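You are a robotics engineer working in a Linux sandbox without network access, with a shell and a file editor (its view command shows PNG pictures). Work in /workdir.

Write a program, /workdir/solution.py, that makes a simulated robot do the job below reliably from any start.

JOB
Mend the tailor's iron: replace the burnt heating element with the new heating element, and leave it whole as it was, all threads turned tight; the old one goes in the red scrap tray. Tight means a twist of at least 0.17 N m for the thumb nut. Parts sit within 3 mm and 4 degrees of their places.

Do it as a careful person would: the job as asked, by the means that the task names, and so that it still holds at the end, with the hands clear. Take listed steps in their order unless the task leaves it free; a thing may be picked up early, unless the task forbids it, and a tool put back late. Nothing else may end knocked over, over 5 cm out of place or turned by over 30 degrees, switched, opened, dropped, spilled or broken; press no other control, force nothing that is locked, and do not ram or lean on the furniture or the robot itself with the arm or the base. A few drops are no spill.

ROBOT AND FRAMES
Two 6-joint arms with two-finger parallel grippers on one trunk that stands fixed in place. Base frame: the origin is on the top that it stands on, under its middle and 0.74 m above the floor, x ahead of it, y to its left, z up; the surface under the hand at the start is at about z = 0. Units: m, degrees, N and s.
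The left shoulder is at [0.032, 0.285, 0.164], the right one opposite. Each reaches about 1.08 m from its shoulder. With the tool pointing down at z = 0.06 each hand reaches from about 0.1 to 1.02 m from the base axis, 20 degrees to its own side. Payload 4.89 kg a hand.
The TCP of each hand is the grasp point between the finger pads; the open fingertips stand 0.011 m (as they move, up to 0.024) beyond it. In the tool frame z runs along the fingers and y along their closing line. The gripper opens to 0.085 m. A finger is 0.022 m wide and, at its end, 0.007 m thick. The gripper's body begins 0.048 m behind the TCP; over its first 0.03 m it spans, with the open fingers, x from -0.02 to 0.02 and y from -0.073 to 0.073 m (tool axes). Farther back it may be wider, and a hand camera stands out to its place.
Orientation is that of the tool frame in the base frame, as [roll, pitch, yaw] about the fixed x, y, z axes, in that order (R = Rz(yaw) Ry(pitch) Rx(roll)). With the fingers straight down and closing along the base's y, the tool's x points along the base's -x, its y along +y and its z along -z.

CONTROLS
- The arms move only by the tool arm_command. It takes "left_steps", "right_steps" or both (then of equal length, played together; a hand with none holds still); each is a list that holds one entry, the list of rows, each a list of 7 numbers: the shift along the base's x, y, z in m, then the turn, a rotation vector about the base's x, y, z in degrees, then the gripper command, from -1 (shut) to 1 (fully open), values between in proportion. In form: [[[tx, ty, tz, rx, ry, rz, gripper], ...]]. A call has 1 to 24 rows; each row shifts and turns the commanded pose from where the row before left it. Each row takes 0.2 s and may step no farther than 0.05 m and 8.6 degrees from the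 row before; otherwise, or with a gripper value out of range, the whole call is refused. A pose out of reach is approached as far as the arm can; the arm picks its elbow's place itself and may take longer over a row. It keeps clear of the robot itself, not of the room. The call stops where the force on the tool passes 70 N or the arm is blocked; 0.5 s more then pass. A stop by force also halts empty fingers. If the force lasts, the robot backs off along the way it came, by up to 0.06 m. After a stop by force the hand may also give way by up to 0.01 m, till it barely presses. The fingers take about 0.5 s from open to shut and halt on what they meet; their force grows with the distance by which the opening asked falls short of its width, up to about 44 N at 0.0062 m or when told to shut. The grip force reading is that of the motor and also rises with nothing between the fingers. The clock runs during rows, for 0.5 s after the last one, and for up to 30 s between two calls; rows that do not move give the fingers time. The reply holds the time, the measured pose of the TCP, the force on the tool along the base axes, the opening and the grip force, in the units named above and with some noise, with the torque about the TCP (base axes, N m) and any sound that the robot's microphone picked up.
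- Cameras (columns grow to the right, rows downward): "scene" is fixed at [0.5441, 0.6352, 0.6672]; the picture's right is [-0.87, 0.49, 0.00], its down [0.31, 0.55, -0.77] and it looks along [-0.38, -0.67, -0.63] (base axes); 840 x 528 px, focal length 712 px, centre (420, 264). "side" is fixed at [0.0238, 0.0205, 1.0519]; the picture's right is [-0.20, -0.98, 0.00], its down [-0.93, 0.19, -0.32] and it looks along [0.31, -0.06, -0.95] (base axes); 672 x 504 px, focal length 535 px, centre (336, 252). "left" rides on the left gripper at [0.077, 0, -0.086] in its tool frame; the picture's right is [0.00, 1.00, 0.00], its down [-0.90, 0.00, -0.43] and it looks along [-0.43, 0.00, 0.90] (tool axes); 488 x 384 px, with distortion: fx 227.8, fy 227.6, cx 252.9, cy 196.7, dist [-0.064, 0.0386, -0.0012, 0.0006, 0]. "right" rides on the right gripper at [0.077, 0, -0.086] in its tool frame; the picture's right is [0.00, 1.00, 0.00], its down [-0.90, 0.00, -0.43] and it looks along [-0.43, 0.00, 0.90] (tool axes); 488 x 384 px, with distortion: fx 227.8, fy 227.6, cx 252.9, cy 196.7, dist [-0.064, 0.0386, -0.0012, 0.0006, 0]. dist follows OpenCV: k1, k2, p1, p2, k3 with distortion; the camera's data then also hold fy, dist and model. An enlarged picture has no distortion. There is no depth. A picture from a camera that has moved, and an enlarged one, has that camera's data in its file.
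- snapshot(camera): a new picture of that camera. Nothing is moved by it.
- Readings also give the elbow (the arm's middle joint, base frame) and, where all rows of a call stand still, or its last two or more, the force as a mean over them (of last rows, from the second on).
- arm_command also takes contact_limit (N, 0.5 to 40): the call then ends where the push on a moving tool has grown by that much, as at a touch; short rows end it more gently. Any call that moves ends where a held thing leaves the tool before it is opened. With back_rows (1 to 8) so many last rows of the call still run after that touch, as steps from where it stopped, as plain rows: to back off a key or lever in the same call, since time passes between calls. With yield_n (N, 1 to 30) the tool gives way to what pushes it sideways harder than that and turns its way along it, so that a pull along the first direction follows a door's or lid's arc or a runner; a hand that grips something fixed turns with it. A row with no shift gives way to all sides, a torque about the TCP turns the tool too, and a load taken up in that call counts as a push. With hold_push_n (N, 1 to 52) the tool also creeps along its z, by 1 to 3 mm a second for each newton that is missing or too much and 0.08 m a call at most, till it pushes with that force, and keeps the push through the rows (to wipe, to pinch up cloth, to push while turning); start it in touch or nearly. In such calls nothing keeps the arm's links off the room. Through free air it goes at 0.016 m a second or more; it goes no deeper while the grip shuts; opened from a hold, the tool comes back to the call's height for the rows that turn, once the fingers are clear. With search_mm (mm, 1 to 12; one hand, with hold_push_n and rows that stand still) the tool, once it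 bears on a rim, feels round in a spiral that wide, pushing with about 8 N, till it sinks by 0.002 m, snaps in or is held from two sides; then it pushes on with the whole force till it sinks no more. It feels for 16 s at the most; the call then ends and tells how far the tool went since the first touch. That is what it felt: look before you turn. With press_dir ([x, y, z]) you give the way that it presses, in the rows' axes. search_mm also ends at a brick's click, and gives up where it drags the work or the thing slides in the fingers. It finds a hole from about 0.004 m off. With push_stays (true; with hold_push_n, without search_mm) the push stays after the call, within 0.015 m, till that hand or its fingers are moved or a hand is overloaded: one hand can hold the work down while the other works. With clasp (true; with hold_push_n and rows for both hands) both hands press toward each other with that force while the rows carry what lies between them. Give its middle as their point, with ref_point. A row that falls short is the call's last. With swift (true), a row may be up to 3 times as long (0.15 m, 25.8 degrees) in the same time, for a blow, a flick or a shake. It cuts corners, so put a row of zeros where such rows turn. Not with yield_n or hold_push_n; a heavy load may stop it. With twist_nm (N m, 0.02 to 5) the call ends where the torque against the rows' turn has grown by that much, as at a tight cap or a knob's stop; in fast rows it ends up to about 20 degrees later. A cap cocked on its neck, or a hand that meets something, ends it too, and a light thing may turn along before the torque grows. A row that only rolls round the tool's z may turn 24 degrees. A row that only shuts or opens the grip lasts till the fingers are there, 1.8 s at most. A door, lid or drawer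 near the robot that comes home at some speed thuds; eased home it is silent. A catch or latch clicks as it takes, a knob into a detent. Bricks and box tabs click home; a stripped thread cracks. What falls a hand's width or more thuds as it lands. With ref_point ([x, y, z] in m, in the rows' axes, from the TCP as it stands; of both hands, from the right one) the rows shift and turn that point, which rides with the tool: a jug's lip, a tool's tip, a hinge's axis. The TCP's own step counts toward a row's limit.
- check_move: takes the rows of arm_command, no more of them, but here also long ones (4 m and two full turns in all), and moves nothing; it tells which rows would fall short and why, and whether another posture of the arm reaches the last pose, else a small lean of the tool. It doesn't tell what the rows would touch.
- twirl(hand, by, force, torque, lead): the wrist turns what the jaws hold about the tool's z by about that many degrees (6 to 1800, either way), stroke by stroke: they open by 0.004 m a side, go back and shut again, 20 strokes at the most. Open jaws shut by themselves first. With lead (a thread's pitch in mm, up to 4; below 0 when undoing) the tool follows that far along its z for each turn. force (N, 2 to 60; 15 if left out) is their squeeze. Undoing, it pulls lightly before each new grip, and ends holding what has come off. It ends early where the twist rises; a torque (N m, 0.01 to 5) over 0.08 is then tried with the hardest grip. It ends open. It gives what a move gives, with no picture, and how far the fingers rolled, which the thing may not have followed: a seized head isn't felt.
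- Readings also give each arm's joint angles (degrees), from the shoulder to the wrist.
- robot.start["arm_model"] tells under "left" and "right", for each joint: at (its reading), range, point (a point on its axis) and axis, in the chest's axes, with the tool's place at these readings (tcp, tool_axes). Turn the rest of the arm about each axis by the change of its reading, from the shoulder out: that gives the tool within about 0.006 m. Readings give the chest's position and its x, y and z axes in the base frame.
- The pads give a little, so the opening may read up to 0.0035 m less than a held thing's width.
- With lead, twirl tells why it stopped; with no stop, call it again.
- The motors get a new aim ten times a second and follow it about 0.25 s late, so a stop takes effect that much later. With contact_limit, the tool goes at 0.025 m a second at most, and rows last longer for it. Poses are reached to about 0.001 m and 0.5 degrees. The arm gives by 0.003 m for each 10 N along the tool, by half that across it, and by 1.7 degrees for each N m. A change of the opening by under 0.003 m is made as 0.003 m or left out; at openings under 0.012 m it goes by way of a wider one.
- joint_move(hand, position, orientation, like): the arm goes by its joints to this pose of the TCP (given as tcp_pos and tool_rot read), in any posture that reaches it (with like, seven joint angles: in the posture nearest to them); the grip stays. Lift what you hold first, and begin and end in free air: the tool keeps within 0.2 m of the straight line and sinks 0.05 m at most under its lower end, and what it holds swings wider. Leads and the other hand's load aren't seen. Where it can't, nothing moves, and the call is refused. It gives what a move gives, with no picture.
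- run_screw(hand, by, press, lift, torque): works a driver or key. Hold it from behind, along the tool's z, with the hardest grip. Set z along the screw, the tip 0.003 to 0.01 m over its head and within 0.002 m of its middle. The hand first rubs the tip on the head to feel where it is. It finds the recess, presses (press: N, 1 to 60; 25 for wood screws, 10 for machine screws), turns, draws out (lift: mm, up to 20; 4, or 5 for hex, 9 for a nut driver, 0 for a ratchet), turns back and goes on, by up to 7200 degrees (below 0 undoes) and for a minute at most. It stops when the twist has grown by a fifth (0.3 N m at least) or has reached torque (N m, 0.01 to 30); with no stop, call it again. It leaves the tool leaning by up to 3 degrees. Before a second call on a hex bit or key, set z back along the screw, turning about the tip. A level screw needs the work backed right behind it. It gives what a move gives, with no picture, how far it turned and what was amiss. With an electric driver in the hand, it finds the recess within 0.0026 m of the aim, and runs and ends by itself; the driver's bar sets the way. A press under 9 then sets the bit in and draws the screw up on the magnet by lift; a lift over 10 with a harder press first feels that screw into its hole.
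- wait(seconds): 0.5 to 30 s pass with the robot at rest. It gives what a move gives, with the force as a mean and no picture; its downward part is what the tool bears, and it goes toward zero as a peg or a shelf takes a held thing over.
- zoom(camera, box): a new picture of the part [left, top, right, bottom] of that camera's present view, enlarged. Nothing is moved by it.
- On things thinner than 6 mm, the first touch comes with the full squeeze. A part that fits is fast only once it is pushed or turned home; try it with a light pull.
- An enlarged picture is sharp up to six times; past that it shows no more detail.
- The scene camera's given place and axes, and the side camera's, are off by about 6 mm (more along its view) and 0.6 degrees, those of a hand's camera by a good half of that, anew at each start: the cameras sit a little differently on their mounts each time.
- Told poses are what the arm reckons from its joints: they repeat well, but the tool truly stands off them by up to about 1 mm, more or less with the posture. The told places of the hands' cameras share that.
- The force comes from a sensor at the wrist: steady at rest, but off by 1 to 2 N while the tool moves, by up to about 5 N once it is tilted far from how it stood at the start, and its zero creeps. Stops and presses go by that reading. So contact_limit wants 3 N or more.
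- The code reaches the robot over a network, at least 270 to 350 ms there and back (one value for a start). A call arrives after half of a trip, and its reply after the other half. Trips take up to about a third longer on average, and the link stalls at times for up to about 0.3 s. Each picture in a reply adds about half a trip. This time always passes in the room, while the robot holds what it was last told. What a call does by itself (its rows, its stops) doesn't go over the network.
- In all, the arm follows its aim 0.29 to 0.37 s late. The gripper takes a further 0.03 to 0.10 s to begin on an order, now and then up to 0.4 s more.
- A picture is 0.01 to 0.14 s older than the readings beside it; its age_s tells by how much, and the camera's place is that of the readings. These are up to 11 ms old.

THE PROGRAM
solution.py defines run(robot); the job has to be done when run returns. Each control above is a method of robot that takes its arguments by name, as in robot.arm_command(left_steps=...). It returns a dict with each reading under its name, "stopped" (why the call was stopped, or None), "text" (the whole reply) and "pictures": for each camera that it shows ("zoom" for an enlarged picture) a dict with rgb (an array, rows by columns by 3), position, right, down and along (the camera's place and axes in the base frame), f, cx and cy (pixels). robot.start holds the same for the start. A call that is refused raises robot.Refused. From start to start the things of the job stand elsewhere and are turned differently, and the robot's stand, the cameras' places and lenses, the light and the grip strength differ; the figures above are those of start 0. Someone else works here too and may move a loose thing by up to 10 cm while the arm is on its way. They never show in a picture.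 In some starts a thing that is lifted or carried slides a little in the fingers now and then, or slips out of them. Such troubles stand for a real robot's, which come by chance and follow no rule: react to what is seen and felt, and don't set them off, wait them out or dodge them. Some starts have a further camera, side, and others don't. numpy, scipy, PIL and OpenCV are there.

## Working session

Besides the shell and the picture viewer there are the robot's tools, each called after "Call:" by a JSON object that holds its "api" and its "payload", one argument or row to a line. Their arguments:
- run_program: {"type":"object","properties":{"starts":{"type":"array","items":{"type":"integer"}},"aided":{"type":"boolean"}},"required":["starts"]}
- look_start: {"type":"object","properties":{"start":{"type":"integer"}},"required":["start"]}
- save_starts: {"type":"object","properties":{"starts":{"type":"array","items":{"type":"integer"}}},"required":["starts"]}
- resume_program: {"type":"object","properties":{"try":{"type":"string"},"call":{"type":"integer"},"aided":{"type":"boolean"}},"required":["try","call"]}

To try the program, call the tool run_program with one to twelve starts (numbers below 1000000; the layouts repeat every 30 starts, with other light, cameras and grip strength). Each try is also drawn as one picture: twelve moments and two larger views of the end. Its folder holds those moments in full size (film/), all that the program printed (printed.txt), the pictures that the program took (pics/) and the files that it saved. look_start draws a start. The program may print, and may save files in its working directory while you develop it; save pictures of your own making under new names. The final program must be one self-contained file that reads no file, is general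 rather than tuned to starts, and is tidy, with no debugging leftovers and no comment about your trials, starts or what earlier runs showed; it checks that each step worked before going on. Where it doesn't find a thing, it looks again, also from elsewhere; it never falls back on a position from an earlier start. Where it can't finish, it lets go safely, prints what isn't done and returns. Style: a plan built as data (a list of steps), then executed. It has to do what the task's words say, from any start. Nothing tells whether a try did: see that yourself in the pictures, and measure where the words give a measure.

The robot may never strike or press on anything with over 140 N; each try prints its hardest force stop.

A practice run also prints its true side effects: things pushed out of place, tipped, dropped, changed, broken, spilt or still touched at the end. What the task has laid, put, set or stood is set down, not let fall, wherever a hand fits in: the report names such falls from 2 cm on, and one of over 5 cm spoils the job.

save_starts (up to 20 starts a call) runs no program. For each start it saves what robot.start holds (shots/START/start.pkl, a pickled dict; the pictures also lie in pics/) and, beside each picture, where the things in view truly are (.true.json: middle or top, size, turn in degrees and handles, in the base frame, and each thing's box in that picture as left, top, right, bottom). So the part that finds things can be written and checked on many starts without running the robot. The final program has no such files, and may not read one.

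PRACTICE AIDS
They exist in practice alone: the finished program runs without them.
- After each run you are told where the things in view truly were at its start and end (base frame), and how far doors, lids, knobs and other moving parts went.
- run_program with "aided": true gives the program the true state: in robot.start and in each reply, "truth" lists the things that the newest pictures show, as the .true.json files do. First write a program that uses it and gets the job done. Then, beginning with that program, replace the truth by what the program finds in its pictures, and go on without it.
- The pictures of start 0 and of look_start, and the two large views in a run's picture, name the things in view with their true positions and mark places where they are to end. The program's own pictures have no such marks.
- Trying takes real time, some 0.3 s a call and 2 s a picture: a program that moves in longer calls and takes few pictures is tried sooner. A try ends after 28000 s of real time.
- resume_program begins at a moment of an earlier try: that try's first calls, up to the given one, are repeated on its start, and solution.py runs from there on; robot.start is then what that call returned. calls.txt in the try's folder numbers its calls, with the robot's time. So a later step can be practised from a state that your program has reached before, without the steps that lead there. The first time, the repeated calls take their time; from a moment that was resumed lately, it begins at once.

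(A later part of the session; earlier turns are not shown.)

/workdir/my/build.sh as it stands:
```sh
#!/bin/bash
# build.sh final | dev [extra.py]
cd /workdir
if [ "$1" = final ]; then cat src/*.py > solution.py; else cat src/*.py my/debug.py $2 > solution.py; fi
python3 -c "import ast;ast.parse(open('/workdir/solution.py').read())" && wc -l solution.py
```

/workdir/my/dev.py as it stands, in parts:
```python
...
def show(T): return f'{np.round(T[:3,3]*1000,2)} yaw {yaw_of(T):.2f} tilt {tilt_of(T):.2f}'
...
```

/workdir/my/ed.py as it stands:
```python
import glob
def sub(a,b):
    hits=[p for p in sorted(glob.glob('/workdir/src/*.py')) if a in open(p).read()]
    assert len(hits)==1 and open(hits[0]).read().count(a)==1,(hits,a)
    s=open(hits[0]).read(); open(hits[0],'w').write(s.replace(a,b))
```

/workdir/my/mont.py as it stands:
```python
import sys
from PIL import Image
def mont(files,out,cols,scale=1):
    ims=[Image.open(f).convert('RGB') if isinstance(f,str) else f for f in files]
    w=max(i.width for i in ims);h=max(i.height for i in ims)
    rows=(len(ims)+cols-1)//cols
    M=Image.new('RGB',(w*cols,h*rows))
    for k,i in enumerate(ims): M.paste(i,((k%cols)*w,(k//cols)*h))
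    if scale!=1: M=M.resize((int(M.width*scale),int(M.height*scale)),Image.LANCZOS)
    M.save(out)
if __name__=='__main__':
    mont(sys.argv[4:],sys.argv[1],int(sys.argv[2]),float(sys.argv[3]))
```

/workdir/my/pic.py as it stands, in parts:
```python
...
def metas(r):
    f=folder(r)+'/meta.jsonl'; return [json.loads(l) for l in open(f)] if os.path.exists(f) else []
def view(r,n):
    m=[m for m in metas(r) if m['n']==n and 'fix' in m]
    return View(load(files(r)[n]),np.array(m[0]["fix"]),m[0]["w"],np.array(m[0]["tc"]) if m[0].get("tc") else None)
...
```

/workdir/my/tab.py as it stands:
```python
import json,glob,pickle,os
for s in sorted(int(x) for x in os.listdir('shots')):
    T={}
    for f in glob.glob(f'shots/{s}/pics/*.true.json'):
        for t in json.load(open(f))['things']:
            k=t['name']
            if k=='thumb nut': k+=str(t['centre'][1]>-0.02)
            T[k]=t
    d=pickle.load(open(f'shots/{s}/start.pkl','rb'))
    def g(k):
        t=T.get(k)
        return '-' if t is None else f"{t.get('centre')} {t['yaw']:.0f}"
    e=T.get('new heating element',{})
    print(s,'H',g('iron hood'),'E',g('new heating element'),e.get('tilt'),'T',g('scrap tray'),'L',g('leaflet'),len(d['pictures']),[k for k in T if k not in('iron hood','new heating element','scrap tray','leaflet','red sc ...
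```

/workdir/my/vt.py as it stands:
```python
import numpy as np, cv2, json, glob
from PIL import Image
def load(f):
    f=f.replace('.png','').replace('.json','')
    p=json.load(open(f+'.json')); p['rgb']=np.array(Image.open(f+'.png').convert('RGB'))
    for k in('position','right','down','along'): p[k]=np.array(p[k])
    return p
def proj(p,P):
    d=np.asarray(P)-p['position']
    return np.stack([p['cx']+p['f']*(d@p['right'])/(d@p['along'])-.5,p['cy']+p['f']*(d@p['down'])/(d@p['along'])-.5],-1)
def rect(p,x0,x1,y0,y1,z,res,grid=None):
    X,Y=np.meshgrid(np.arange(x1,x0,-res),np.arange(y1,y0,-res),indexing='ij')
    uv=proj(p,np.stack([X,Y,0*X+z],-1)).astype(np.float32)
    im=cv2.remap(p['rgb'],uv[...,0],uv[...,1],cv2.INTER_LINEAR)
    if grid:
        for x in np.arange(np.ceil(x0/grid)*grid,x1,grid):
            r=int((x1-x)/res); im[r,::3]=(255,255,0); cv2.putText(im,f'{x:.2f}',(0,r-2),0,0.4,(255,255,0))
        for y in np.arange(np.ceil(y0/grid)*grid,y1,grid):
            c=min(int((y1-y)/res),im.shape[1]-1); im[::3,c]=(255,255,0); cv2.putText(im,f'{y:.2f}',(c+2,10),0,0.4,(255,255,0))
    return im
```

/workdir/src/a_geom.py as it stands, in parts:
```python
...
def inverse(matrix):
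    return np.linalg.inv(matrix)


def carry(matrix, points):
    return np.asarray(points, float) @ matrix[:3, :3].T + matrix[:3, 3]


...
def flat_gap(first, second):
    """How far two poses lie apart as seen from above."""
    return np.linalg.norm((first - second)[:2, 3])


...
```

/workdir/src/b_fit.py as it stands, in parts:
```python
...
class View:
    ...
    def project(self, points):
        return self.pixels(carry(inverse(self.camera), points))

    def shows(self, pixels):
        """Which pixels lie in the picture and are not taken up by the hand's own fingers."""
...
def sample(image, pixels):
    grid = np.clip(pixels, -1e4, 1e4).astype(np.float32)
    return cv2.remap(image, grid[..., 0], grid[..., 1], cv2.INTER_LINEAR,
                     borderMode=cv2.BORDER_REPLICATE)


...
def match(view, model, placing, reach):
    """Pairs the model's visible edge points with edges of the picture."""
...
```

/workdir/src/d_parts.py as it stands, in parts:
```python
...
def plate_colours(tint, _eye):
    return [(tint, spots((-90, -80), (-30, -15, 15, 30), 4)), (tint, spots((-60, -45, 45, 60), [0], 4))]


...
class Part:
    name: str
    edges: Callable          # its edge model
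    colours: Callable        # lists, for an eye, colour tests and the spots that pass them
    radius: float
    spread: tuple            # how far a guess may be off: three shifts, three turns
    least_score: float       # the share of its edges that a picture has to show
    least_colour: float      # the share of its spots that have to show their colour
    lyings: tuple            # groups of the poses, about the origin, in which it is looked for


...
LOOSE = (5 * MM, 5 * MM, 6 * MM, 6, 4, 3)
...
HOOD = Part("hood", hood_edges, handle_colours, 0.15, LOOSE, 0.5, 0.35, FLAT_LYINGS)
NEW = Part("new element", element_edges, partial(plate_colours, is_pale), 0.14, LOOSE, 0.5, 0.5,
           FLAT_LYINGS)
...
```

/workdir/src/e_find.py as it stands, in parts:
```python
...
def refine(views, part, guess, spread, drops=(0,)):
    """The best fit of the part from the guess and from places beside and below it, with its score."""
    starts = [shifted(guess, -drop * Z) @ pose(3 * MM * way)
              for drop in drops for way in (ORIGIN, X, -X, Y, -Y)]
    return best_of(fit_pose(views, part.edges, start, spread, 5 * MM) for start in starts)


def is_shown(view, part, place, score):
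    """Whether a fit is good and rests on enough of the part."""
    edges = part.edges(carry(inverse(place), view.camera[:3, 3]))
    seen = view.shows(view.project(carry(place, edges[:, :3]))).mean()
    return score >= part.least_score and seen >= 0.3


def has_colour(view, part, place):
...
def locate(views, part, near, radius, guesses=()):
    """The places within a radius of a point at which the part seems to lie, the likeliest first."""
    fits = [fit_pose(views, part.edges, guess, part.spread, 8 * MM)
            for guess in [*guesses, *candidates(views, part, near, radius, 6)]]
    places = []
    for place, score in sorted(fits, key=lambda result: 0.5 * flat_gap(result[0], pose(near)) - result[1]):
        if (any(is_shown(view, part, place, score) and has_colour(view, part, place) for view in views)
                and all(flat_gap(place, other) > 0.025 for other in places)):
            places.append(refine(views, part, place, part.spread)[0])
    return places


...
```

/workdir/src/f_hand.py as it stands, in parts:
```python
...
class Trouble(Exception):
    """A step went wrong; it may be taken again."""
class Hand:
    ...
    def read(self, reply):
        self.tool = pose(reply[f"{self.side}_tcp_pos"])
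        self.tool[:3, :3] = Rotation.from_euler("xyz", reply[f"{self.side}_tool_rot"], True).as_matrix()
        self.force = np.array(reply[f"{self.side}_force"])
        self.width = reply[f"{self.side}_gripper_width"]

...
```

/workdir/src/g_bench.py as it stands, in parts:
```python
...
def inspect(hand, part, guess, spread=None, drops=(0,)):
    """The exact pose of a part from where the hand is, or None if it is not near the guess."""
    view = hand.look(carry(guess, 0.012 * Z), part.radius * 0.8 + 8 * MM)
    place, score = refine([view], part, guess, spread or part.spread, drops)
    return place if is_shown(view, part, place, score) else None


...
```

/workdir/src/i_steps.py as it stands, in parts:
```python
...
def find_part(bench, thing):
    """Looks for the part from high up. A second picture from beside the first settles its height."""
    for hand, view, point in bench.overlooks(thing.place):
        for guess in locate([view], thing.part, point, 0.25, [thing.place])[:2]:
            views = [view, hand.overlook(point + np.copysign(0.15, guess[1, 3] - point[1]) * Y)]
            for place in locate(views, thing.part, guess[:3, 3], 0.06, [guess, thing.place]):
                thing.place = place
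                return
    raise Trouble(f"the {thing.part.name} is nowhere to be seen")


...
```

View /tmp/m.png

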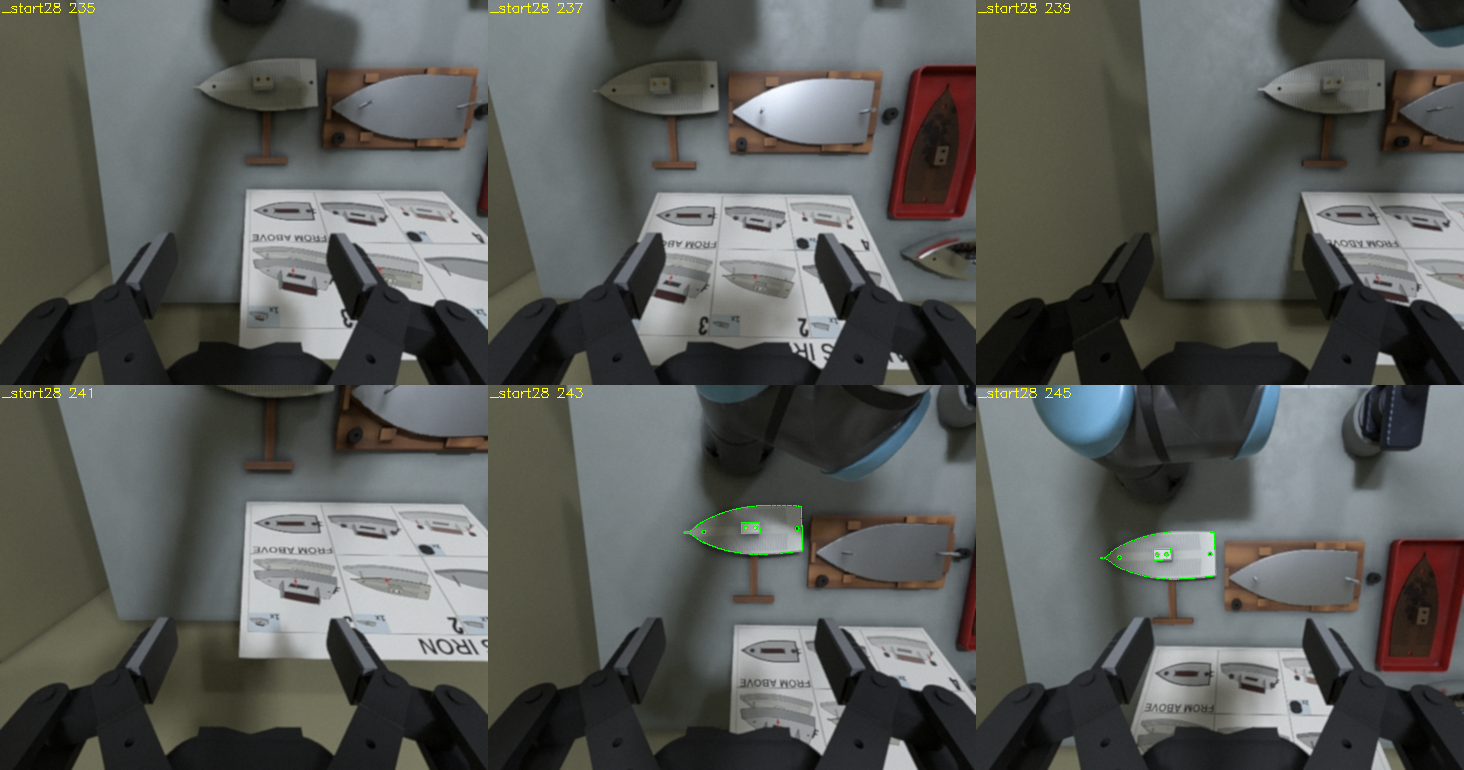

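```bash
cd /workdir; cat my/dev.py; cat > /tmp/col.py <<'E'
import sys; sys.path.insert(0,'/workdir/my')
from pic import *
pts=np.vstack([s for _,s in plate_colours(None,None)])
def show_c(tag,v,T):
    px=v.project(carry(T,pts)); ok=v.shows(px)
    if ok.sum()<4: return
    c=sample(v.rgb,px[None])[0][ok]; r=c/v.table_colour
    q=lambda a:np.round(np.percentile(a,[20,50,80]),2).tolist()
    print(tag,'G',q(r[:,1]),'R/G',q(r[:,0]/r[:,1]),'B/G',q(r[:,2]/r[:,1]),'tc',np.round(v.table_colour).tolist())
for r in ['026_start0','026_start2','026_start16','026_start28']:
    for m in metas(r):
        if m.get('part') in('new element','burnt element') and m['s']>.6:
            show_c(f"{r} {m['n']} {m['part'][:5]}",view(r,m['n']),np.array(m['T']))
T=[np.array(m['T']) for m in metas('026_start28') if m.get('part')=='new element'][0]
for n in (235,237,239): show_c(n,view('026_start28',n),T)
E
python3 /tmp/col.py | sort -k3,3 -s
```

```text
import sys,glob,json
from PIL import Image
for _f in sorted(glob.glob('/workdir/src/[a-i]_*.py')): exec(compile(open(_f).read(),_f,'exec'))
from vt import load
from mont import mont
def draw(view,model,T,scale=2,im=None,col=(0,255,0)):
    if im is None: im=cv2.resize(view.rgb.astype(np.uint8),None,fx=scale,fy=scale,interpolation=cv2.INTER_CUBIC)
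    e=model(carry(inverse(T),view.camera[:3,3])); px=view.project(carry(T,e[:,:3])); ok=view.shows(px)
    for (u,v),o in zip((px+.5)*scale-.5,ok):
        if abs(u)<5000 and abs(v)<5000: cv2.circle(im,(int(round(u)),int(round(v))),1 if scale>1.5 else 0,col if o else (255,0,255),-1)
    return im
def top(view,T,x0,x1,y0,y1,z,res,grid=10):
    xs=np.arange(x0,x1,res); ys=np.arange(y1,y0,-res); A,B=np.meshgrid(xs,ys)
    im=sample(view.rgb,view.project(carry(T,np.stack([A,B,0*A+z],-1)*MM))).astype(np.uint8)
    if grid:
        for x in np.arange(np.ceil(x0/grid)*grid,x1,grid):
            c=int(round((x-x0)/res)); im[::6,min(c,im.shape[1]-1)]=(0,255,0); cv2.putText(im,f'{x:.0f}',(c+1,10),0,0.35,(255,255,0))
        for y in np.arange(np.ceil(y0/grid)*grid,y1,grid):
            r=min(int(round((y1-y)/res)),im.shape[0]-1); im[r,::6]=(0,255,0); cv2.putText(im,f'{y:.0f}',(0,r-1),0,0.35,(255,255,0))
    return im
def save(ims,out,cols,scale=1): mont([Image.fromarray(i) for i in ims],out,cols,scale)
def show(T): return f'{np.round(T[:3,3]*1000,2)} yaw {yaw_of(T):.2f} tilt {tilt_of(T):.2f}'
def offsets(views,model,T,reach=1.5*MM,minm=0.3):
    "per matched point: model xyz(mm), back-projected xy at the model z (mm), view index"
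    out=[]
    for k,v in enumerate(views):
        pl=inverse(v.camera)@T
        pts,found,nr,mer=match(v,model,pl,reach)
        if not len(pts): continue
        ok=mer>minm; C=inverse(pl); d=np.column_stack([(found-v.centre)/v.focal,np.ones(len(found))])@C[:3,:3].T
        q=C[:3,3]+d*((pts[:,2]-C[2,3])/d[:,2])[:,None]
        out.append(np.column_stack([pts/MM,q[:,:2]/MM,np.full(len(pts),k)])[ok])
    return np.vstack(out)
237 G [0.62, 0.73, 1.0] R/G [1.0, 1.01, 1.02] B/G [0.81, 0.86, 0.94] tc [116.0, 118.0, 119.0]
235 G [0.65, 0.8, 0.91] R/G [1.0, 1.01, 1.02] B/G [0.84, 0.88, 0.93] tc [116.0, 118.0, 119.0]
239 G [0.88, 0.89, 0.89] R/G [1.0, 1.0, 1.01] B/G [0.92, 0.94, 0.94] tc [116.0, 118.0, 119.0]
026_start0 267 burnt G [0.36, 0.41, 0.43] R/G [1.28, 1.3, 1.32] B/G [0.76, 0.81, 0.83] tc [145.0, 136.0, 123.0]
026_start0 267 burnt G [0.36, 0.41, 0.42] R/G [1.28, 1.3, 1.32] B/G [0.76, 0.81, 0.83] tc [145.0, 136.0, 123.0]
026_start0 269 burnt G [0.4, 0.45, 0.5] R/G [1.19, 1.22, 1.25] B/G [0.85, 0.88, 0.9] tc [145.0, 136.0, 123.0]
026_start0 272 burnt G [0.33, 0.38, 0.4] R/G [1.32, 1.34, 1.36] B/G [0.7, 0.75, 0.78] tc [145.0, 136.0, 123.0]
026_start0 277 burnt G [0.32, 0.33, 0.34] R/G [1.35, 1.37, 1.39] B/G [0.67, 0.69, 0.71] tc [145.0, 136.0, 123.0]
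026_start0 280 burnt G [0.26, 0.3, 0.31] R/G [1.24, 1.3, 1.35] B/G [0.66, 0.68, 0.72] tc [145.0, 136.0, 123.0]
026_start0 286 burnt G [0.34, 0.46, 0.48] R/G [1.27, 1.31, 1.34] B/G [0.73, 0.75, 0.82] tc [145.0, 136.0, 123.0]
026_start0 290 burnt G [0.38, 0.38, 0.41] R/G [1.23, 1.27, 1.28] B/G [0.83, 0.83, 0.88] tc [145.0, 136.0, 123.0]
026_start0 290 burnt G [0.38, 0.38, 0.41] R/G [1.23, 1.27, 1.28] B/G [0.82, 0.83, 0.88] tc [145.0, 136.0, 123.0]
026_start0 292 burnt G [0.46, 0.48, 0.51] R/G [1.19, 1.22, 1.23] B/G [0.87, 0.88, 0.92] tc [145.0, 136.0, 123.0]
026_start0 603 burnt G [0.4, 0.41, 0.43] R/G [1.23, 1.28, 1.29] B/G [0.84, 0.84, 0.88] tc [145.0, 136.0, 123.0]
026_start0 603 burnt G [0.4, 0.41, 0.43] R/G [1.22, 1.28, 1.29] B/G [0.83, 0.84, 0.88] tc [145.0, 136.0, 123.0]
026_start0 605 burnt G [0.37, 0.38, 0.4] R/G [1.34, 1.35, 1.36] B/G [0.75, 0.76, 0.77] tc [145.0, 136.0, 123.0]
026_start2 417 burnt G [0.42, 0.46, 0.48] R/G [1.26, 1.3, 1.33] B/G [0.82, 0.85, 0.86] tc [133.0, 132.0, 131.0]
026_start2 417 burnt G [0.42, 0.46, 0.48] R/G [1.26, 1.3, 1.33] B/G [0.82, 0.84, 0.86] tc [133.0, 132.0, 131.0]
026_start2 419 burnt G [0.41, 0.44, 0.45] R/G [1.3, 1.35, 1.36] B/G [0.79, 0.8, 0.81] tc [133.0, 132.0, 131.0]
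026_start2 422 burnt G [0.37, 0.41, 0.43] R/G [1.35, 1.36, 1.37] B/G [0.77, 0.78, 0.81] tc [133.0, 132.0, 131.0]
026_start2 427 burnt G [0.32, 0.38, 0.4] R/G [1.37, 1.41, 1.41] B/G [0.71, 0.75, 0.77] tc [133.0, 132.0, 131.0]
026_start2 430 burnt G [0.25, 0.26, 0.34] R/G [1.27, 1.31, 1.38] B/G [0.66, 0.7, 0.72] tc [133.0, 132.0, 131.0]
026_start2 436 burnt G [0.37, 0.44, 0.46] R/G [1.31, 1.37, 1.38] B/G [0.74, 0.78, 0.83] tc [133.0, 132.0, 131.0]
026_start2 440 burnt G [0.44, 0.45, 0.47] R/G [1.3, 1.32, 1.34] B/G [0.8, 0.81, 0.84] tc [133.0, 132.0, 131.0]
026_start2 440 burnt G [0.44, 0.45, 0.47] R/G [1.3, 1.32, 1.34] B/G [0.8, 0.81, 0.84] tc [133.0, 132.0, 131.0]
026_start2 442 burnt G [0.32, 0.35, 0.37] R/G [1.35, 1.41, 1.42] B/G [0.75, 0.76, 0.78] tc [133.0, 132.0, 131.0]
026_start2 696 burnt G [0.38, 0.39, 0.4] R/G [1.32, 1.33, 1.36] B/G [0.8, 0.81, 0.85] tc [133.0, 132.0, 131.0]
026_start2 696 burnt G [0.38, 0.39, 0.4] R/G [1.32, 1.33, 1.36] B/G [0.8, 0.81, 0.85] tc [133.0, 132.0, 131.0]
026_start2 698 burnt G [0.47, 0.49, 0.51] R/G [1.25, 1.28, 1.31] B/G [0.84, 0.86, 0.87] tc [133.0, 132.0, 131.0]
026_start16 325 burnt G [0.37, 0.4, 0.41] R/G [1.29, 1.31, 1.33] B/G [0.79, 0.81, 0.82] tc [105.0, 97.0, 92.0]
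026_start16 325 burnt G [0.37, 0.4, 0.41] R/G [1.29, 1.31, 1.33] B/G [0.8, 0.81, 0.82] tc [105.0, 97.0, 92.0]
026_start16 327 burnt G [0.44, 0.47, 0.51] R/G [1.16, 1.19, 1.21] B/G [0.88, 0.89, 0.93] tc [105.0, 97.0, 92.0]
026_start16 330 burnt G [0.31, 0.33, 0.35] R/G [1.37, 1.4, 1.43] B/G [0.7, 0.74, 0.76] tc [105.0, 97.0, 92.0]
026_start16 335 burnt G [0.2, 0.3, 0.34] R/G [1.41, 1.44, 1.46] B/G [0.58, 0.67, 0.69] tc [105.0, 97.0, 92.0]
026_start16 338 burnt G [0.22, 0.23, 0.25] R/G [1.31, 1.38, 1.42] B/G [0.59, 0.63, 0.67] tc [105.0, 97.0, 92.0]
026_start16 344 burnt G [0.3, 0.38, 0.41] R/G [1.31, 1.37, 1.41] B/G [0.7, 0.73, 0.79] tc [105.0, 97.0, 92.0]
026_start16 348 burnt G [0.46, 0.46, 0.48] R/G [1.27, 1.31, 1.33] B/G [0.8, 0.82, 0.85] tc [105.0, 97.0, 92.0]
026_start16 348 burnt G [0.46, 0.46, 0.48] R/G [1.27, 1.31, 1.33] B/G [0.8, 0.82, 0.85] tc [105.0, 97.0, 92.0]
026_start16 350 burnt G [0.41, 0.42, 0.43] R/G [1.24, 1.28, 1.31] B/G [0.81, 0.82, 0.87] tc [105.0, 97.0, 92.0]
026_start16 612 burnt G [0.41, 0.42, 0.44] R/G [1.27, 1.33, 1.33] B/G [0.79, 0.82, 0.85] tc [105.0, 97.0, 92.0]
026_start16 612 burnt G [0.41, 0.42, 0.44] R/G [1.27, 1.33, 1.34] B/G [0.79, 0.82, 0.86] tc [105.0, 97.0, 92.0]
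026_start16 614 burnt G [0.41, 0.42, 0.43] R/G [1.25, 1.31, 1.32] B/G [0.81, 0.83, 0.87] tc [105.0, 97.0, 92.0]
026_start28 207 burnt G [0.49, 0.53, 0.55] R/G [1.27, 1.29, 1.33] B/G [0.83, 0.85, 0.89] tc [107.0, 107.0, 106.0]
026_start28 207 burnt G [0.49, 0.53, 0.55] R/G [1.28, 1.29, 1.32] B/G [0.84, 0.85, 0.89] tc [107.0, 107.0, 106.0]
026_start28 209 burnt G [0.45, 0.51, 0.54] R/G [1.26, 1.3, 1.32] B/G [0.84, 0.85, 0.9] tc [107.0, 107.0, 106.0]
026_start28 212 burnt G [0.42, 0.49, 0.51] R/G [1.31, 1.36, 1.38] B/G [0.77, 0.79, 0.82] tc [107.0, 107.0, 106.0]
026_start28 217 burnt G [0.36, 0.39, 0.41] R/G [1.41, 1.44, 1.48] B/G [0.71, 0.72, 0.76] tc [107.0, 107.0, 106.0]
026_start28 220 burnt G [0.2, 0.22, 0.25] R/G [1.27, 1.33, 1.38] B/G [0.62, 0.65, 0.68] tc [107.0, 107.0, 106.0]
026_start28 226 burnt G [0.33, 0.44, 0.47] R/G [1.29, 1.35, 1.39] B/G [0.68, 0.77, 0.81] tc [107.0, 107.0, 106.0]
026_start28 230 burnt G [0.37, 0.38, 0.39] R/G [1.28, 1.37, 1.4] B/G [0.79, 0.8, 0.83] tc [107.0, 107.0, 106.0]
026_start28 230 burnt G [0.38, 0.39, 0.4] R/G [1.29, 1.36, 1.41] B/G [0.79, 0.8, 0.83] tc [107.0, 107.0, 106.0]
026_start28 232 burnt G [0.4, 0.41, 0.42] R/G [1.26, 1.3, 1.33] B/G [0.82, 0.83, 0.87] tc [107.0, 107.0, 106.0]
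026_start28 476 burnt G [0.4, 0.4, 0.42] R/G [1.33, 1.34, 1.39] B/G [0.78, 0.79, 0.83] tc [107.0, 107.0, 106.0]
026_start28 476 burnt G [0.4, 0.41, 0.42] R/G [1.33, 1.34, 1.38] B/G [0.78, 0.79, 0.83] tc [107.0, 107.0, 106.0]
026_start28 478 burnt G [0.33, 0.35, 0.35] R/G [1.38, 1.42, 1.44] B/G [0.73, 0.75, 0.77] tc [107.0, 107.0, 106.0]
026_start0 295 new e G [1.72, 1.94, 1.98] R/G [0.94, 0.94, 0.94] B/G [1.0, 1.01, 1.02] tc [115.0, 105.0, 94.0]
026_start0 295 new e G [1.71, 1.94, 1.98] R/G [0.94, 0.94, 0.94] B/G [1.0, 1.01, 1.02] tc [115.0, 105.0, 94.0]
026_start0 297 new e G [1.89, 1.91, 1.93] R/G [0.94, 0.94, 0.94] B/G [1.01, 1.02, 1.02] tc [115.0, 105.0, 94.0]
026_start0 302 new e G [1.79, 1.81, 1.82] R/G [0.94, 0.94, 0.94] B/G [1.02, 1.02, 1.02] tc [115.0, 105.0, 94.0]
026_start0 307 new e G [1.62, 1.76, 1.81] R/G [0.94, 0.94, 0.94] B/G [1.01, 1.02, 1.02] tc [115.0, 105.0, 94.0]
026_start0 309 new e G [1.6, 1.65, 1.72] R/G [0.95, 0.95, 0.95] B/G [1.0, 1.0, 1.01] tc [115.0, 105.0, 94.0]
026_start0 313 new e G [1.46, 1.59, 1.65] R/G [0.94, 0.94, 0.95] B/G [0.99, 1.0, 1.01] tc [115.0, 105.0, 94.0]
026_start0 316 new e G [1.55, 1.62, 1.67] R/G [0.94, 0.94, 0.95] B/G [0.99, 1.0, 1.0] tc [115.0, 105.0, 94.0]
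026_start2 445 new e G [1.08, 1.1, 1.15] R/G [0.99, 1.0, 1.0] B/G [0.9, 0.92, 0.94] tc [134.0, 128.0, 125.0]
026_start2 445 new e G [1.08, 1.1, 1.15] R/G [0.99, 1.0, 1.0] B/G [0.9, 0.92, 0.94] tc [134.0, 128.0, 125.0]
026_start2 447 new e G [1.67, 1.82, 1.91] R/G [0.97, 0.97, 0.97] B/G [0.99, 1.0, 1.0] tc [134.0, 128.0, 125.0]
026_start2 461 new e G [1.34, 1.57, 1.77] R/G [0.97, 0.97, 0.98] B/G [0.97, 0.99, 1.0] tc [134.0, 128.0, 125.0]
026_start2 467 new e G [0.74, 0.78, 1.03] R/G [1.0, 1.0, 1.01] B/G [0.81, 0.82, 0.91] tc [134.0, 128.0, 125.0]
026_start2 470 new e G [1.39, 1.61, 1.62] R/G [0.97, 0.97, 0.98] B/G [0.96, 0.99, 0.99] tc [134.0, 128.0, 125.0]
026_start2 474 new e G [1.37, 1.62, 1.65] R/G [0.97, 0.97, 0.99] B/G [0.96, 0.99, 0.99] tc [134.0, 128.0, 125.0]
026_start2 477 new e G [1.21, 1.34, 1.45] R/G [0.98, 0.98, 0.98] B/G [0.96, 0.97, 0.99] tc [134.0, 128.0, 125.0]
026_start16 353 new e G [1.6, 1.63, 1.65] R/G [0.98, 0.99, 0.99] B/G [0.97, 0.97, 0.98] tc [92.0, 89.0, 86.0]
026_start16 353 new e G [1.6, 1.63, 1.65] R/G [0.98, 0.99, 0.99] B/G [0.97, 0.97, 0.98] tc [92.0, 89.0, 86.0]
026_start16 355 new e G [1.54, 1.6, 1.63] R/G [0.99, 0.99, 0.99] B/G [0.97, 0.97, 0.98] tc [92.0, 89.0, 86.0]
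026_start16 361 new e G [1.61, 1.63, 1.65] R/G [0.98, 0.99, 0.99] B/G [0.97, 0.97, 0.98] tc [92.0, 89.0, 86.0]
026_start16 367 new e G [0.75, 0.93, 1.41] R/G [0.99, 1.02, 1.03] B/G [0.81, 0.9, 0.97] tc [92.0, 89.0, 86.0]
026_start16 370 new e G [1.47, 1.53, 1.55] R/G [0.99, 0.99, 0.99] B/G [0.98, 0.98, 0.99] tc [92.0, 89.0, 86.0]
026_start16 374 new e G [1.42, 1.48, 1.55] R/G [0.98, 0.99, 0.99] B/G [0.96, 0.97, 0.98] tc [92.0, 89.0, 86.0]
026_start16 377 new e G [1.43, 1.5, 1.51] R/G [0.98, 0.99, 0.99] B/G [0.96, 0.97, 0.98] tc [92.0, 89.0, 86.0]
026_start28 243 new e G [0.88, 1.15, 1.49] R/G [0.99, 1.0, 1.01] B/G [0.93, 0.96, 1.0] tc [116.0, 118.0, 119.0]
026_start28 243 new e G [0.88, 1.14, 1.49] R/G [0.99, 1.0, 1.01] B/G [0.93, 0.96, 1.0] tc [116.0, 118.0, 119.0]
026_start28 245 new e G [1.67, 1.73, 1.77] R/G [0.98, 0.99, 0.99] B/G [1.0, 1.0, 1.0] tc [116.0, 118.0, 119.0]
026_start28 256 new e G [0.98, 1.34, 1.67] R/G [0.99, 0.99, 1.01] B/G [0.93, 0.97, 1.0] tc [116.0, 118.0, 119.0]
026_start28 262 new e G [1.66, 1.7, 1.73] R/G [0.98, 0.99, 0.99] B/G [1.0, 1.0, 1.0] tc [116.0, 118.0, 119.0]
026_start28 264 new e G [1.65, 1.7, 1.74] R/G [0.99, 0.99, 0.99] B/G [0.99, 0.99, 1.0] tc [116.0, 118.0, 119.0]
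026_start28 268 new e G [1.47, 1.58, 1.6] R/G [0.99, 0.99, 0.99] B/G [0.99, 0.99, 1.0] tc [116.0, 118.0, 119.0]
026_start28 271 new e G [1.55, 1.56, 1.57] R/G [0.99, 0.99, 0.99] B/G [0.99, 1.0, 1.0] tc [116.0, 118.0, 119.0]
```

```bash
cd /workdir; cat my/mont.py | head -20; ls shots/0/pics; python3 my/mont.py /tmp/m.png 8 0.42 $(for s in $(seq 0 31); do ls shots/$s/pics/*right.png; done)
```

```text
import sys
from PIL import Image
def mont(files,out,cols,scale=1):
    ims=[Image.open(f).convert('RGB') if isinstance(f,str) else f for f in files]
    w=max(i.width for i in ims);h=max(i.height for i in ims)
    rows=(len(ims)+cols-1)//cols
    M=Image.new('RGB',(w*cols,h*rows))
    for k,i in enumerate(ims): M.paste(i,((k%cols)*w,(k//cols)*h))
    if scale!=1: M=M.resize((int(M.width*scale),int(M.height*scale)),Image.LANCZOS)
    M.save(out)
if __name__=='__main__':
    mont(sys.argv[4:],sys.argv[1],int(sys.argv[2]),float(sys.argv[3]))
000_left.json
000_left.png
000_left.true.json
000_right.json
000_right.png
000_right.true.json
000_scene.json
000_scene.png
000_scene.true.json
000_side.json
000_side.png
000_side.true.json
```

View /tmp/m.png

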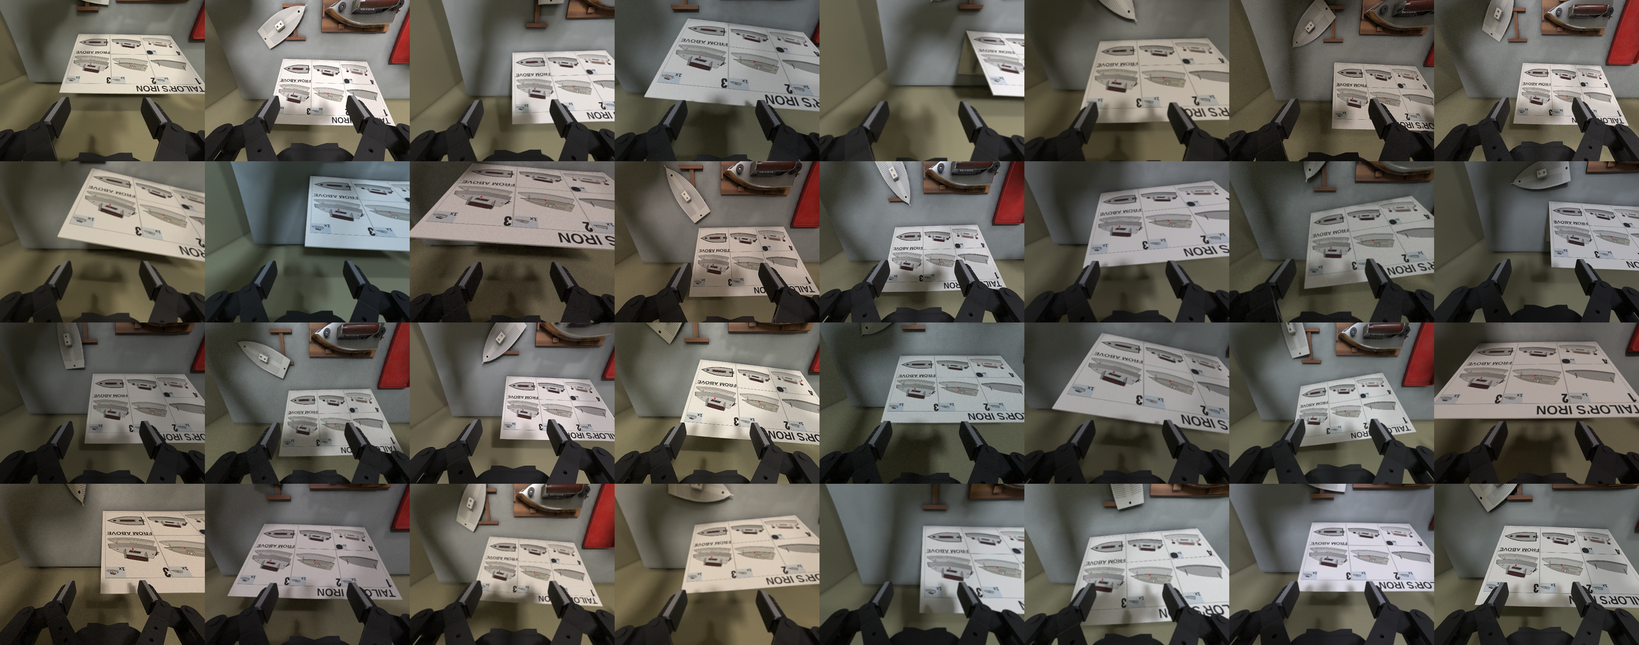

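```bash
cd /workdir; python3 - <<'E'
import sys; sys.path.insert(0,'/workdir/my')
from ed import sub
sub("    return colour.min(axis=-1) > 0.85\n","    return (colour[..., 1] > 0.5) & (colour[..., 0] < 1.12 * colour[..., 1])\n")
E
cat > /tmp/t.py <<'E'
import sys; sys.path.insert(0,'/workdir/my')
from pic import *
import time
def near(v):
    # the table point under the hand
    c=v.camera; return np.array([c[0,3]+0.077,c[1,3],0])
for r,ns in [('026_start28',(235,237,239,241,243,245,207,230,232,476)),('026_start0',(295,297,290,292,603)),('026_start2',(445,447,440,442)),('026_start16',(353,355,348,350))]:
    for n in ns:
        v=view(r,n); t=time.time(); p=near(v)
        res=locate([v],NEW,p,0.25)
        print(r,n,np.round(p,2),[(show(T),round(refine([v],NEW,T,NEW.spread)[1],2)) for T in res],round(time.time()-t,1),flush=True)
E
python3 /tmp/t.py
```

```text
026_start28 235 [ 0.46 -0.42  0.  ] [('[ 248.57 -398.11   13.27] yaw -87.82 tilt 9.75', 0.88)] 4.7
026_start28 237 [ 0.42 -0.25  0.  ] [('[ 247.95 -397.43   12.25] yaw -88.00 tilt 10.05', 0.87)] 4.7
026_start28 239 [ 0.42 -0.59  0.  ] [('[ 248.84 -400.74   16.17] yaw -87.67 tilt 11.22', 0.88)] 4.7
026_start28 241 [ 0.5  -0.42  0.  ] [] 4.6
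026_start28 243 [ 0.35 -0.42  0.  ] [('[ 247.56 -398.51   14.32] yaw -87.77 tilt 10.93', 0.94)] 4.8
026_start28 245 [ 0.29 -0.26  0.  ] [('[ 246.58 -397.45   14.29] yaw -87.76 tilt 10.60', 0.95)] 4.9
026_start28 207 [ 0.29 -0.12  0.  ] [('[ 248.76 -364.92   47.27] yaw -88.70 tilt 16.78', 0.56)] 4.9
026_start28 230 [0.4  0.15 0.  ] [('[297.6  -85.05  83.3 ] yaw -89.99 tilt 4.72', 0.62)] 5.0
026_start28 232 [0.46 0.3  0.  ] [('[589.96 269.18  37.81] yaw -89.27 tilt 1.70', 0.7)] 5.1
026_start28 476 [0.4  0.15 0.  ] [('[ 295.42 -104.94   74.99] yaw -89.81 tilt 2.86', 0.54)] 5.0
026_start0 295 [ 0.41 -0.32  0.  ] [('[ 267.85 -299.47   11.82] yaw -99.46 tilt 3.95', 0.99)] 4.9
026_start0 297 [ 0.36 -0.17  0.  ] [('[ 266.31 -299.17   12.08] yaw -99.43 tilt 2.40', 0.98)] 5.1
026_start0 290 [0.42 0.25 0.  ] [('[254.41  14.94  82.11] yaw -91.14 tilt 4.94', 0.61)] 5.1
026_start0 292 [0.46 0.4  0.  ] [('[540.13 362.78  40.75] yaw -88.17 tilt 4.78', 0.71)] 4.9
026_start0 603 [0.42 0.25 0.  ] [('[245.7   -6.16  71.8 ] yaw -90.26 tilt 0.86', 0.6)] 4.9
026_start2 445 [ 0.45 -0.37  0.  ] [('[ 221.69 -300.52   13.64] yaw -178.11 tilt 4.98', 0.91)] 5.0
026_start2 447 [ 0.4  -0.22  0.  ] [('[ 221.97 -299.75   13.33] yaw -177.91 tilt 4.83', 0.97)] 5.0
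026_start2 440 [0.42 0.2  0.  ] [('[298.2  -34.33  84.04] yaw -90.71 tilt 4.61', 0.6)] 5.1
026_start2 442 [0.37 0.05 0.  ] [('[291.43 -58.39  80.75] yaw -90.26 tilt 7.26', 0.61)] 4.9
026_start16 353 [ 0.42 -0.27  0.  ] [('[ 387.9  -302.05   10.68] yaw -174.72 tilt 10.87', 0.98)] 4.8
026_start16 355 [ 0.45 -0.42  0.  ] [('[ 387.4  -302.27   10.27] yaw -174.71 tilt 11.73', 0.97)] 5.0
026_start16 348 [0.45 0.3  0.  ] [('[301.35  66.08  82.84] yaw -90.58 tilt 4.92', 0.61)] 5.0
026_start16 350 [0.47 0.45 0.  ] [('[590.01 413.63  36.07] yaw -90.41 tilt 1.35', 0.63)] 5.0
```

```bash
cd /workdir; python3 - <<'E'
import re,glob,collections
d=collections.defaultdict(list)
for f in sorted(glob.glob('runs/02[56]_*/log.txt')):
    L=open(f).read().split('\n')
    for i,l in enumerate(L):
        m=re.match(r'   # refine (new element|burnt element|hood|iron) .* s([\d.]+) guess',l)
        if m:
            j=i+1
            while L[j].startswith('   # refine'): j+=1
            kind='locate' if '# locate' in L[j] else 'grip' if 'measure_grip' in L[j] else 'inspect'
            d[m[1],kind].append(float(m[2]))
for k,v in sorted(d.items()): print(k,sorted(v))
E
```

```text
('burnt element', 'grip') [0.72, 0.73, 0.74, 0.74, 0.77, 0.77, 0.79, 0.81]
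('burnt element', 'inspect') [0.85, 0.88, 0.89, 0.91, 0.91, 0.92, 0.92, 0.93]
('burnt element', 'locate') [0.86, 0.87, 0.87, 0.87, 0.87, 0.88, 0.88, 0.89, 0.89, 0.9, 0.91, 0.91, 0.92, 0.92, 0.93, 0.93, 0.93, 0.94, 0.94, 0.94, 0.94, 0.95, 0.96, 0.96]
('hood', 'grip') [0.82, 0.82, 0.84, 0.85, 0.85, 0.86, 0.88, 0.88, 0.89, 0.89, 0.89, 0.9, 0.9, 0.91, 0.91, 0.91, 0.92, 0.92, 0.94, 0.94, 0.95, 0.95, 0.96]
('hood', 'inspect') [0.84, 0.85, 0.85, 0.86, 0.86, 0.86, 0.87, 0.87, 0.87, 0.88, 0.88, 0.88, 0.88, 0.9, 0.9, 0.9, 0.9, 0.91, 0.91]
('hood', 'locate') [0.63, 0.64, 0.65, 0.66, 0.66, 0.66, 0.68, 0.68, 0.69, 0.69, 0.7, 0.71, 0.71, 0.72, 0.72, 0.73, 0.74, 0.76, 0.76, 0.76, 0.78]
('iron', 'locate') [0.51, 0.53, 0.54, 0.58, 0.59, 0.64, 0.7, 0.7]
('new element', 'grip') [0.75, 0.76, 0.76, 0.76, 0.76, 0.78, 0.81, 0.81, 0.84, 0.87, 0.92, 0.92]
('new element', 'inspect') [0.84, 0.85, 0.92, 0.92, 0.93, 0.95, 0.96, 0.99]
('new element', 'locate') [0.9, 0.91, 0.94, 0.94, 0.95, 0.98, 0.98, 0.99]
```

```bash
cd /workdir; python3 - <<'E'
import sys; sys.path.insert(0,'/workdir/my')
from ed import sub
sub('''def is_shown(view, part, place, score):
    """Whether a fit is good and rests on enough of the part."""
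    edges = part.edges(carry(inverse(place), view.camera[:3, 3]))
    seen = view.shows(view.project(carry(place, edges[:, :3]))).mean()
    return score >= part.least_score and seen >= 0.3
''','''def is_shown(view, part, place):
    """Whether enough of the part lies in the picture for a fit to rest on."""
    edges = part.edges(carry(inverse(place), view.camera[:3, 3]))
    return view.shows(view.project(carry(place, edges[:, :3]))).mean() >= 0.3
''')
sub('''        if (any(is_shown(view, part, place, score) and has_colour(view, part, place) for view in views)
                and all(flat_gap(place, other) > 0.025 for other in places)):''','''        if (score >= part.least_score and all(flat_gap(place, other) > 0.025 for other in places)
                and any(is_shown(view, part, place) and has_colour(view, part, place) for view in views)):''')
sub("    return place if is_shown(view, part, place, score) else None","    return place if score >= 0.45 and is_shown(view, part, place) else None")
sub("partial(plate_colours, is_pale), 0.14, LOOSE, 0.5, 0.5,","partial(plate_colours, is_pale), 0.14, LOOSE, 0.75, 0.5,")
sub("# the share of its edges that a picture has to show","# the share of its edges that a wide picture has to show")
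sub('''                thing.place = place
                return
    raise Trouble(f"the {thing.part.name} is nowhere to be seen")''','''                if place[2, 3] > -0.012:
                    thing.place = place
                    return
    raise Trouble(f"the {thing.part.name} is nowhere to be seen")''')
E
python3 my/tab.py 2>/dev/null | head -40; du -sh runs
```

```text
0 H [0.24, -0.026, 0.076] -90 E [0.265, -0.315, 0.024] -99 4 T [0.305, 0.245, 0.014] -90 L [0.531, -0.128, 0.133] -90 4 [] [0.53, 0.19, 0.31, 0.52, -0.21, 0.4] 0.275 0.238
1 H [0.29, 0.074, 0.076] -90 E [0.333, -0.237, 0.024] 122 6 T [0.355, 0.345, 0.014] -90 L [0.587, -0.053, 0.133] -92 4 ['element rest'] [0.61, 0.44, 0.33, 0.46, -0.12, 0.39] 0.275 0.238
2 H [0.29, -0.076, 0.076] -90 E [0.204, -0.3, 0.022] -178 4 T [0.355, 0.195, 0.014] -90 L [0.589, -0.227, 0.133] -89 4 ['element rest'] [0.55, 0.13, 0.36, 0.51, -0.42, 0.36] 0.275 0.238
3 H [0.29, 0.074, 0.076] -90 E [0.231, -0.175, 0.023] 176 5 T [0.355, 0.345, 0.014] -90 L [0.538, 0.014, 0.133] -96 4 ['element rest', 'iron soleplate'] [0.5, 0.37, 0.4, 0.56, -0.07, 0.32] 0.275 0.238
4 H [0.29, -0.076, 0.076] -90 E [0.307, -0.397, 0.022] -55 7 T [0.355, 0.195, 0.014] -90 L [0.578, -0.137, 0.133] -93 4 ['iron soleplate'] [0.55, 0.11, 0.34, 0.58, -0.51, 0.37] 0.275 0.238
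5 H [0.24, 0.024, 0.076] -90 E [0.307, -0.269, 0.026] 44 0 T - L [0.548, -0.114, 0.133] -88 4 ['element rest'] [0.63, 0.35, 0.32, 0.52, -0.21, 0.33] 0.275 0.238
6 H [0.29, -0.076, 0.076] -90 E [0.348, -0.447, 0.02] -49 5 T [0.355, 0.195, 0.014] -90 L [0.597, -0.129, 0.133] -92 4 ['element rest', 'iron soleplate'] [0.47, 0.03, 0.4, 0.45, -0.33, 0.39] 0.275 0.238
7 H [0.29, 0.024, 0.076] -90 E [0.276, -0.298, 0.025] 144 6 T [0.355, 0.295, 0.014] -90 L [0.605, -0.015, 0.133] -92 4 ['element rest', 'iron soleplate'] [0.5, 0.26, 0.35, 0.46, -0.13, 0.41] 0.275 0.238
8 H [0.29, 0.024, 0.076] -90 E [0.265, -0.292, 0.026] -16 6 T [0.355, 0.295, 0.014] -90 L [0.547, -0.052, 0.133] -100 4 ['element rest'] [0.51, 0.23, 0.4, 0.59, -0.19, 0.32] 0.275 0.238
9 H [0.29, -0.076, 0.076] -90 E [0.321, -0.43, 0.021] -50 7 T [0.355, 0.195, 0.014] -90 L [0.563, -0.222, 0.133] -93 4 ['element rest'] [0.55, 0.12, 0.35, 0.61, -0.42, 0.33] 0.275 0.238
10 H [0.29, 0.024, 0.076] -90 E [0.296, -0.321, 0.022] -40 10 T [0.355, 0.295, 0.014] -90 L [0.547, -0.108, 0.133] -94 4 ['element rest'] [0.56, 0.25, 0.4, 0.62, -0.17, 0.3] 0.275 0.238
11 H [0.29, 0.024, 0.076] -90 E [0.36, -0.276, 0.024] -145 6 T [0.355, 0.295, 0.014] -90 L [0.606, -0.019, 0.133] -89 4 ['element rest', 'iron soleplate'] [0.53, 0.3, 0.39, 0.46, -0.12, 0.38] 0.275 0.238
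12 H [0.29, 0.074, 0.076] -90 E [0.309, -0.185, 0.026] 24 0 T [0.355, 0.345, 0.014] -90 L [0.611, -0.01, 0.133] -89 4 ['valve weight', 'element rest', 'iron soleplate'] [0.47, 0.4, 0.34, 0.47, -0.07, 0.39] 0.275 0.238
13 H [0.24, -0.026, 0.076] -90 E [0.208, -0.26, 0.026] 166 0 T [0.305, 0.245, 0.014] -90 L [0.535, -0.161, 0.133] -85 4 ['element rest'] [0.54, 0.16, 0.33, 0.56, -0.26, 0.33] 0.275 0.238
14 H [0.29, -0.026, 0.076] -90 E [0.262, -0.304, 0.026] -26 6 T [0.355, 0.245, 0.014] -90 L [0.543, -0.131, 0.133] -81 4 ['element rest', 'iron soleplate'] [0.53, 0.19, 0.34, 0.5, -0.26, 0.35] 0.275 0.238
15 H [0.29, -0.026, 0.076] -90 E [0.378, -0.364, 0.022] -78 11 T [0.355, 0.245, 0.014] -90 L [0.579, -0.113, 0.133] -93 4 ['element rest'] [0.53, 0.19, 0.4, 0.54, -0.35, 0.37] 0.275 0.238
16 H [0.29, 0.024, 0.076] -90 E [0.373, -0.307, 0.022] -175 12 T [0.355, 0.295, 0.014] -90 L [0.614, -0.01, 0.133] -90 4 ['element rest'] [0.56, 0.35, 0.34, 0.54, -0.16, 0.37] 0.275 0.238
17 H [0.29, 0.024, 0.076] -90 E [0.362, -0.333, 0.022] -119 5 T [0.355, 0.295, 0.014] -90 L [0.613, -0.018, 0.133] -89 4 ['element rest', 'iron soleplate'] [0.52, 0.2, 0.4, 0.46, -0.12, 0.39] 0.275 0.238
18 H [0.29, -0.026, 0.076] -90 E [0.35, -0.331, 0.026] -44 0 T [0.355, 0.245, 0.014] -90 L [0.598, -0.098, 0.133] -92 4 ['element rest'] [0.52, 0.22, 0.37, 0.5, -0.26, 0.4] 0.275 0.238
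19 H [0.29, 0.024, 0.076] -90 E [0.284, -0.3, 0.025] 138 6 T [0.355, 0.295, 0.014] -90 L [0.573, -0.033, 0.133] -96 4 ['element rest', 'iron soleplate'] [0.51, 0.24, 0.41, 0.54, -0.15, 0.34] 0.275 0.238
20 H [0.24, 0.024, 0.076] -90 E [0.294, -0.355, 0.02] -52 6 T [0.305, 0.295, 0.014] -90 L [0.531, -0.091, 0.133] -90 4 ['element rest'] [0.48, 0.29, 0.37, 0.53, -0.19, 0.37] 0.275 0.238
21 H [0.24, 0.024, 0.076] -90 E [0.174, -0.266, 0.023] 174 5 T [0.305, 0.295, 0.014] -90 L [0.521, -0.029, 0.133] -100 4 ['element rest'] [0.51, 0.33, 0.35, 0.55, -0.13, 0.31] 0.275 0.238
22 H [0.29, 0.024, 0.076] -90 E [0.251, -0.307, 0.022] -169 12 T [0.355, 0.295, 0.014] -90 L [0.57, -0.084, 0.133] -80 4 ['element rest'] [0.61, 0.31, 0.33, 0.46, -0.13, 0.41] 0.275 0.238
23 H [0.24, 0.024, 0.076] -90 E [0.237, -0.212, 0.026] -5 0 T [0.305, 0.295, 0.014] -90 L [0.515, -0.107, 0.133] -89 4 ['element rest'] [0.48, 0.28, 0.34, 0.55, -0.1, 0.32] 0.275 0.238
24 H [0.24, 0.024, 0.076] -90 E [0.326, -0.316, 0.022] 13 10 T [0.305, 0.295, 0.014] -90 L [0.553, -0.009, 0.133] -90 4 ['element rest'] [0.57, 0.35, 0.36, 0.57, -0.21, 0.3] 0.275 0.238
25 H [0.29, 0.024, 0.076] -90 E [0.228, -0.234, 0.023] 163 5 T [0.355, 0.295, 0.014] -90 L [0.584, -0.106, 0.133] -92 4 ['element rest', 'iron soleplate'] [0.56, 0.37, 0.34, 0.55, -0.12, 0.35] 0.275 0.238
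26 H [0.29, 0.024, 0.076] -90 E [0.305, -0.291, 0.026] 148 8 T [0.355, 0.295, 0.014] -90 L [0.563, -0.04, 0.133] -94 4 ['element rest', 'iron soleplate'] [0.61, 0.32, 0.36, 0.46, -0.11, 0.39] 0.275 0.238
27 H [0.29, -0.026, 0.076] -90 E [0.391, -0.31, 0.026] 78 0 T [0.355, 0.245, 0.014] -90 L [0.596, -0.133, 0.133] -85 4 ['iron soleplate', 'element rest'] [0.45, 0.14, 0.39, 0.59, -0.24, 0.37] 0.275 0.238
28 H [0.29, -0.126, 0.076] -90 E [0.245, -0.414, 0.022] -88 12 T [0.355, 0.145, 0.014] -90 L [0.551, -0.223, 0.133] -91 4 ['element rest', 'iron soleplate'] [0.56, -0.0, 0.32, 0.52, -0.42, 0.31] 0.275 0.238
29 H [0.29, -0.076, 0.076] -90 E [0.281, -0.316, 0.026] -167 0 T [0.355, 0.195, 0.014] -90 L [0.58, -0.232, 0.133] -85 4 ['element rest', 'iron soleplate'] [0.47, 0.08, 0.38, 0.52, -0.29, 0.31] 0.275 0.238
30 H [0.24, -0.026, 0.076] -90 E [0.265, -0.315, 0.024] -99 4 T [0.305, 0.245, 0.014] -90 L [0.531, -0.128, 0.133] -90 4 ['element rest'] [0.54, 0.16, 0.34, 0.51, -0.24, 0.36] 0.275 0.238
31 H [0.29, 0.074, 0.076] -90 E [0.333, -0.237, 0.024] 122 6 T - L [0.587, -0.053, 0.133] -92 4 ['element rest', 'iron soleplate'] [0.56, 0.39, 0.41, 0.55, -0.12, 0.32] 0.275 0.238
60 H [0.24, -0.026, 0.076] -90 E [0.265, -0.315, 0.024] -99 4 T [0.305, 0.245, 0.014] -90 L [0.531, -0.128, 0.133] -90 4 ['element rest'] [0.54, 0.14, 0.36, 0.49, -0.28, 0.36] 0.275 0.238
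61 H [0.29, 0.074, 0.076] -90 E [0.333, -0.237, 0.024] 122 6 T [0.355, 0.345, 0.014] -90 L [0.587, -0.053, 0.133] -92 4 ['element rest', 'iron soleplate'] [0.6, 0.49, 0.33, 0.55, -0.11, 0.32] 0.275 0.238
620M	runs
```

```bash
cd /workdir; my/build.sh dev
```

```text
1617 solution.py
```

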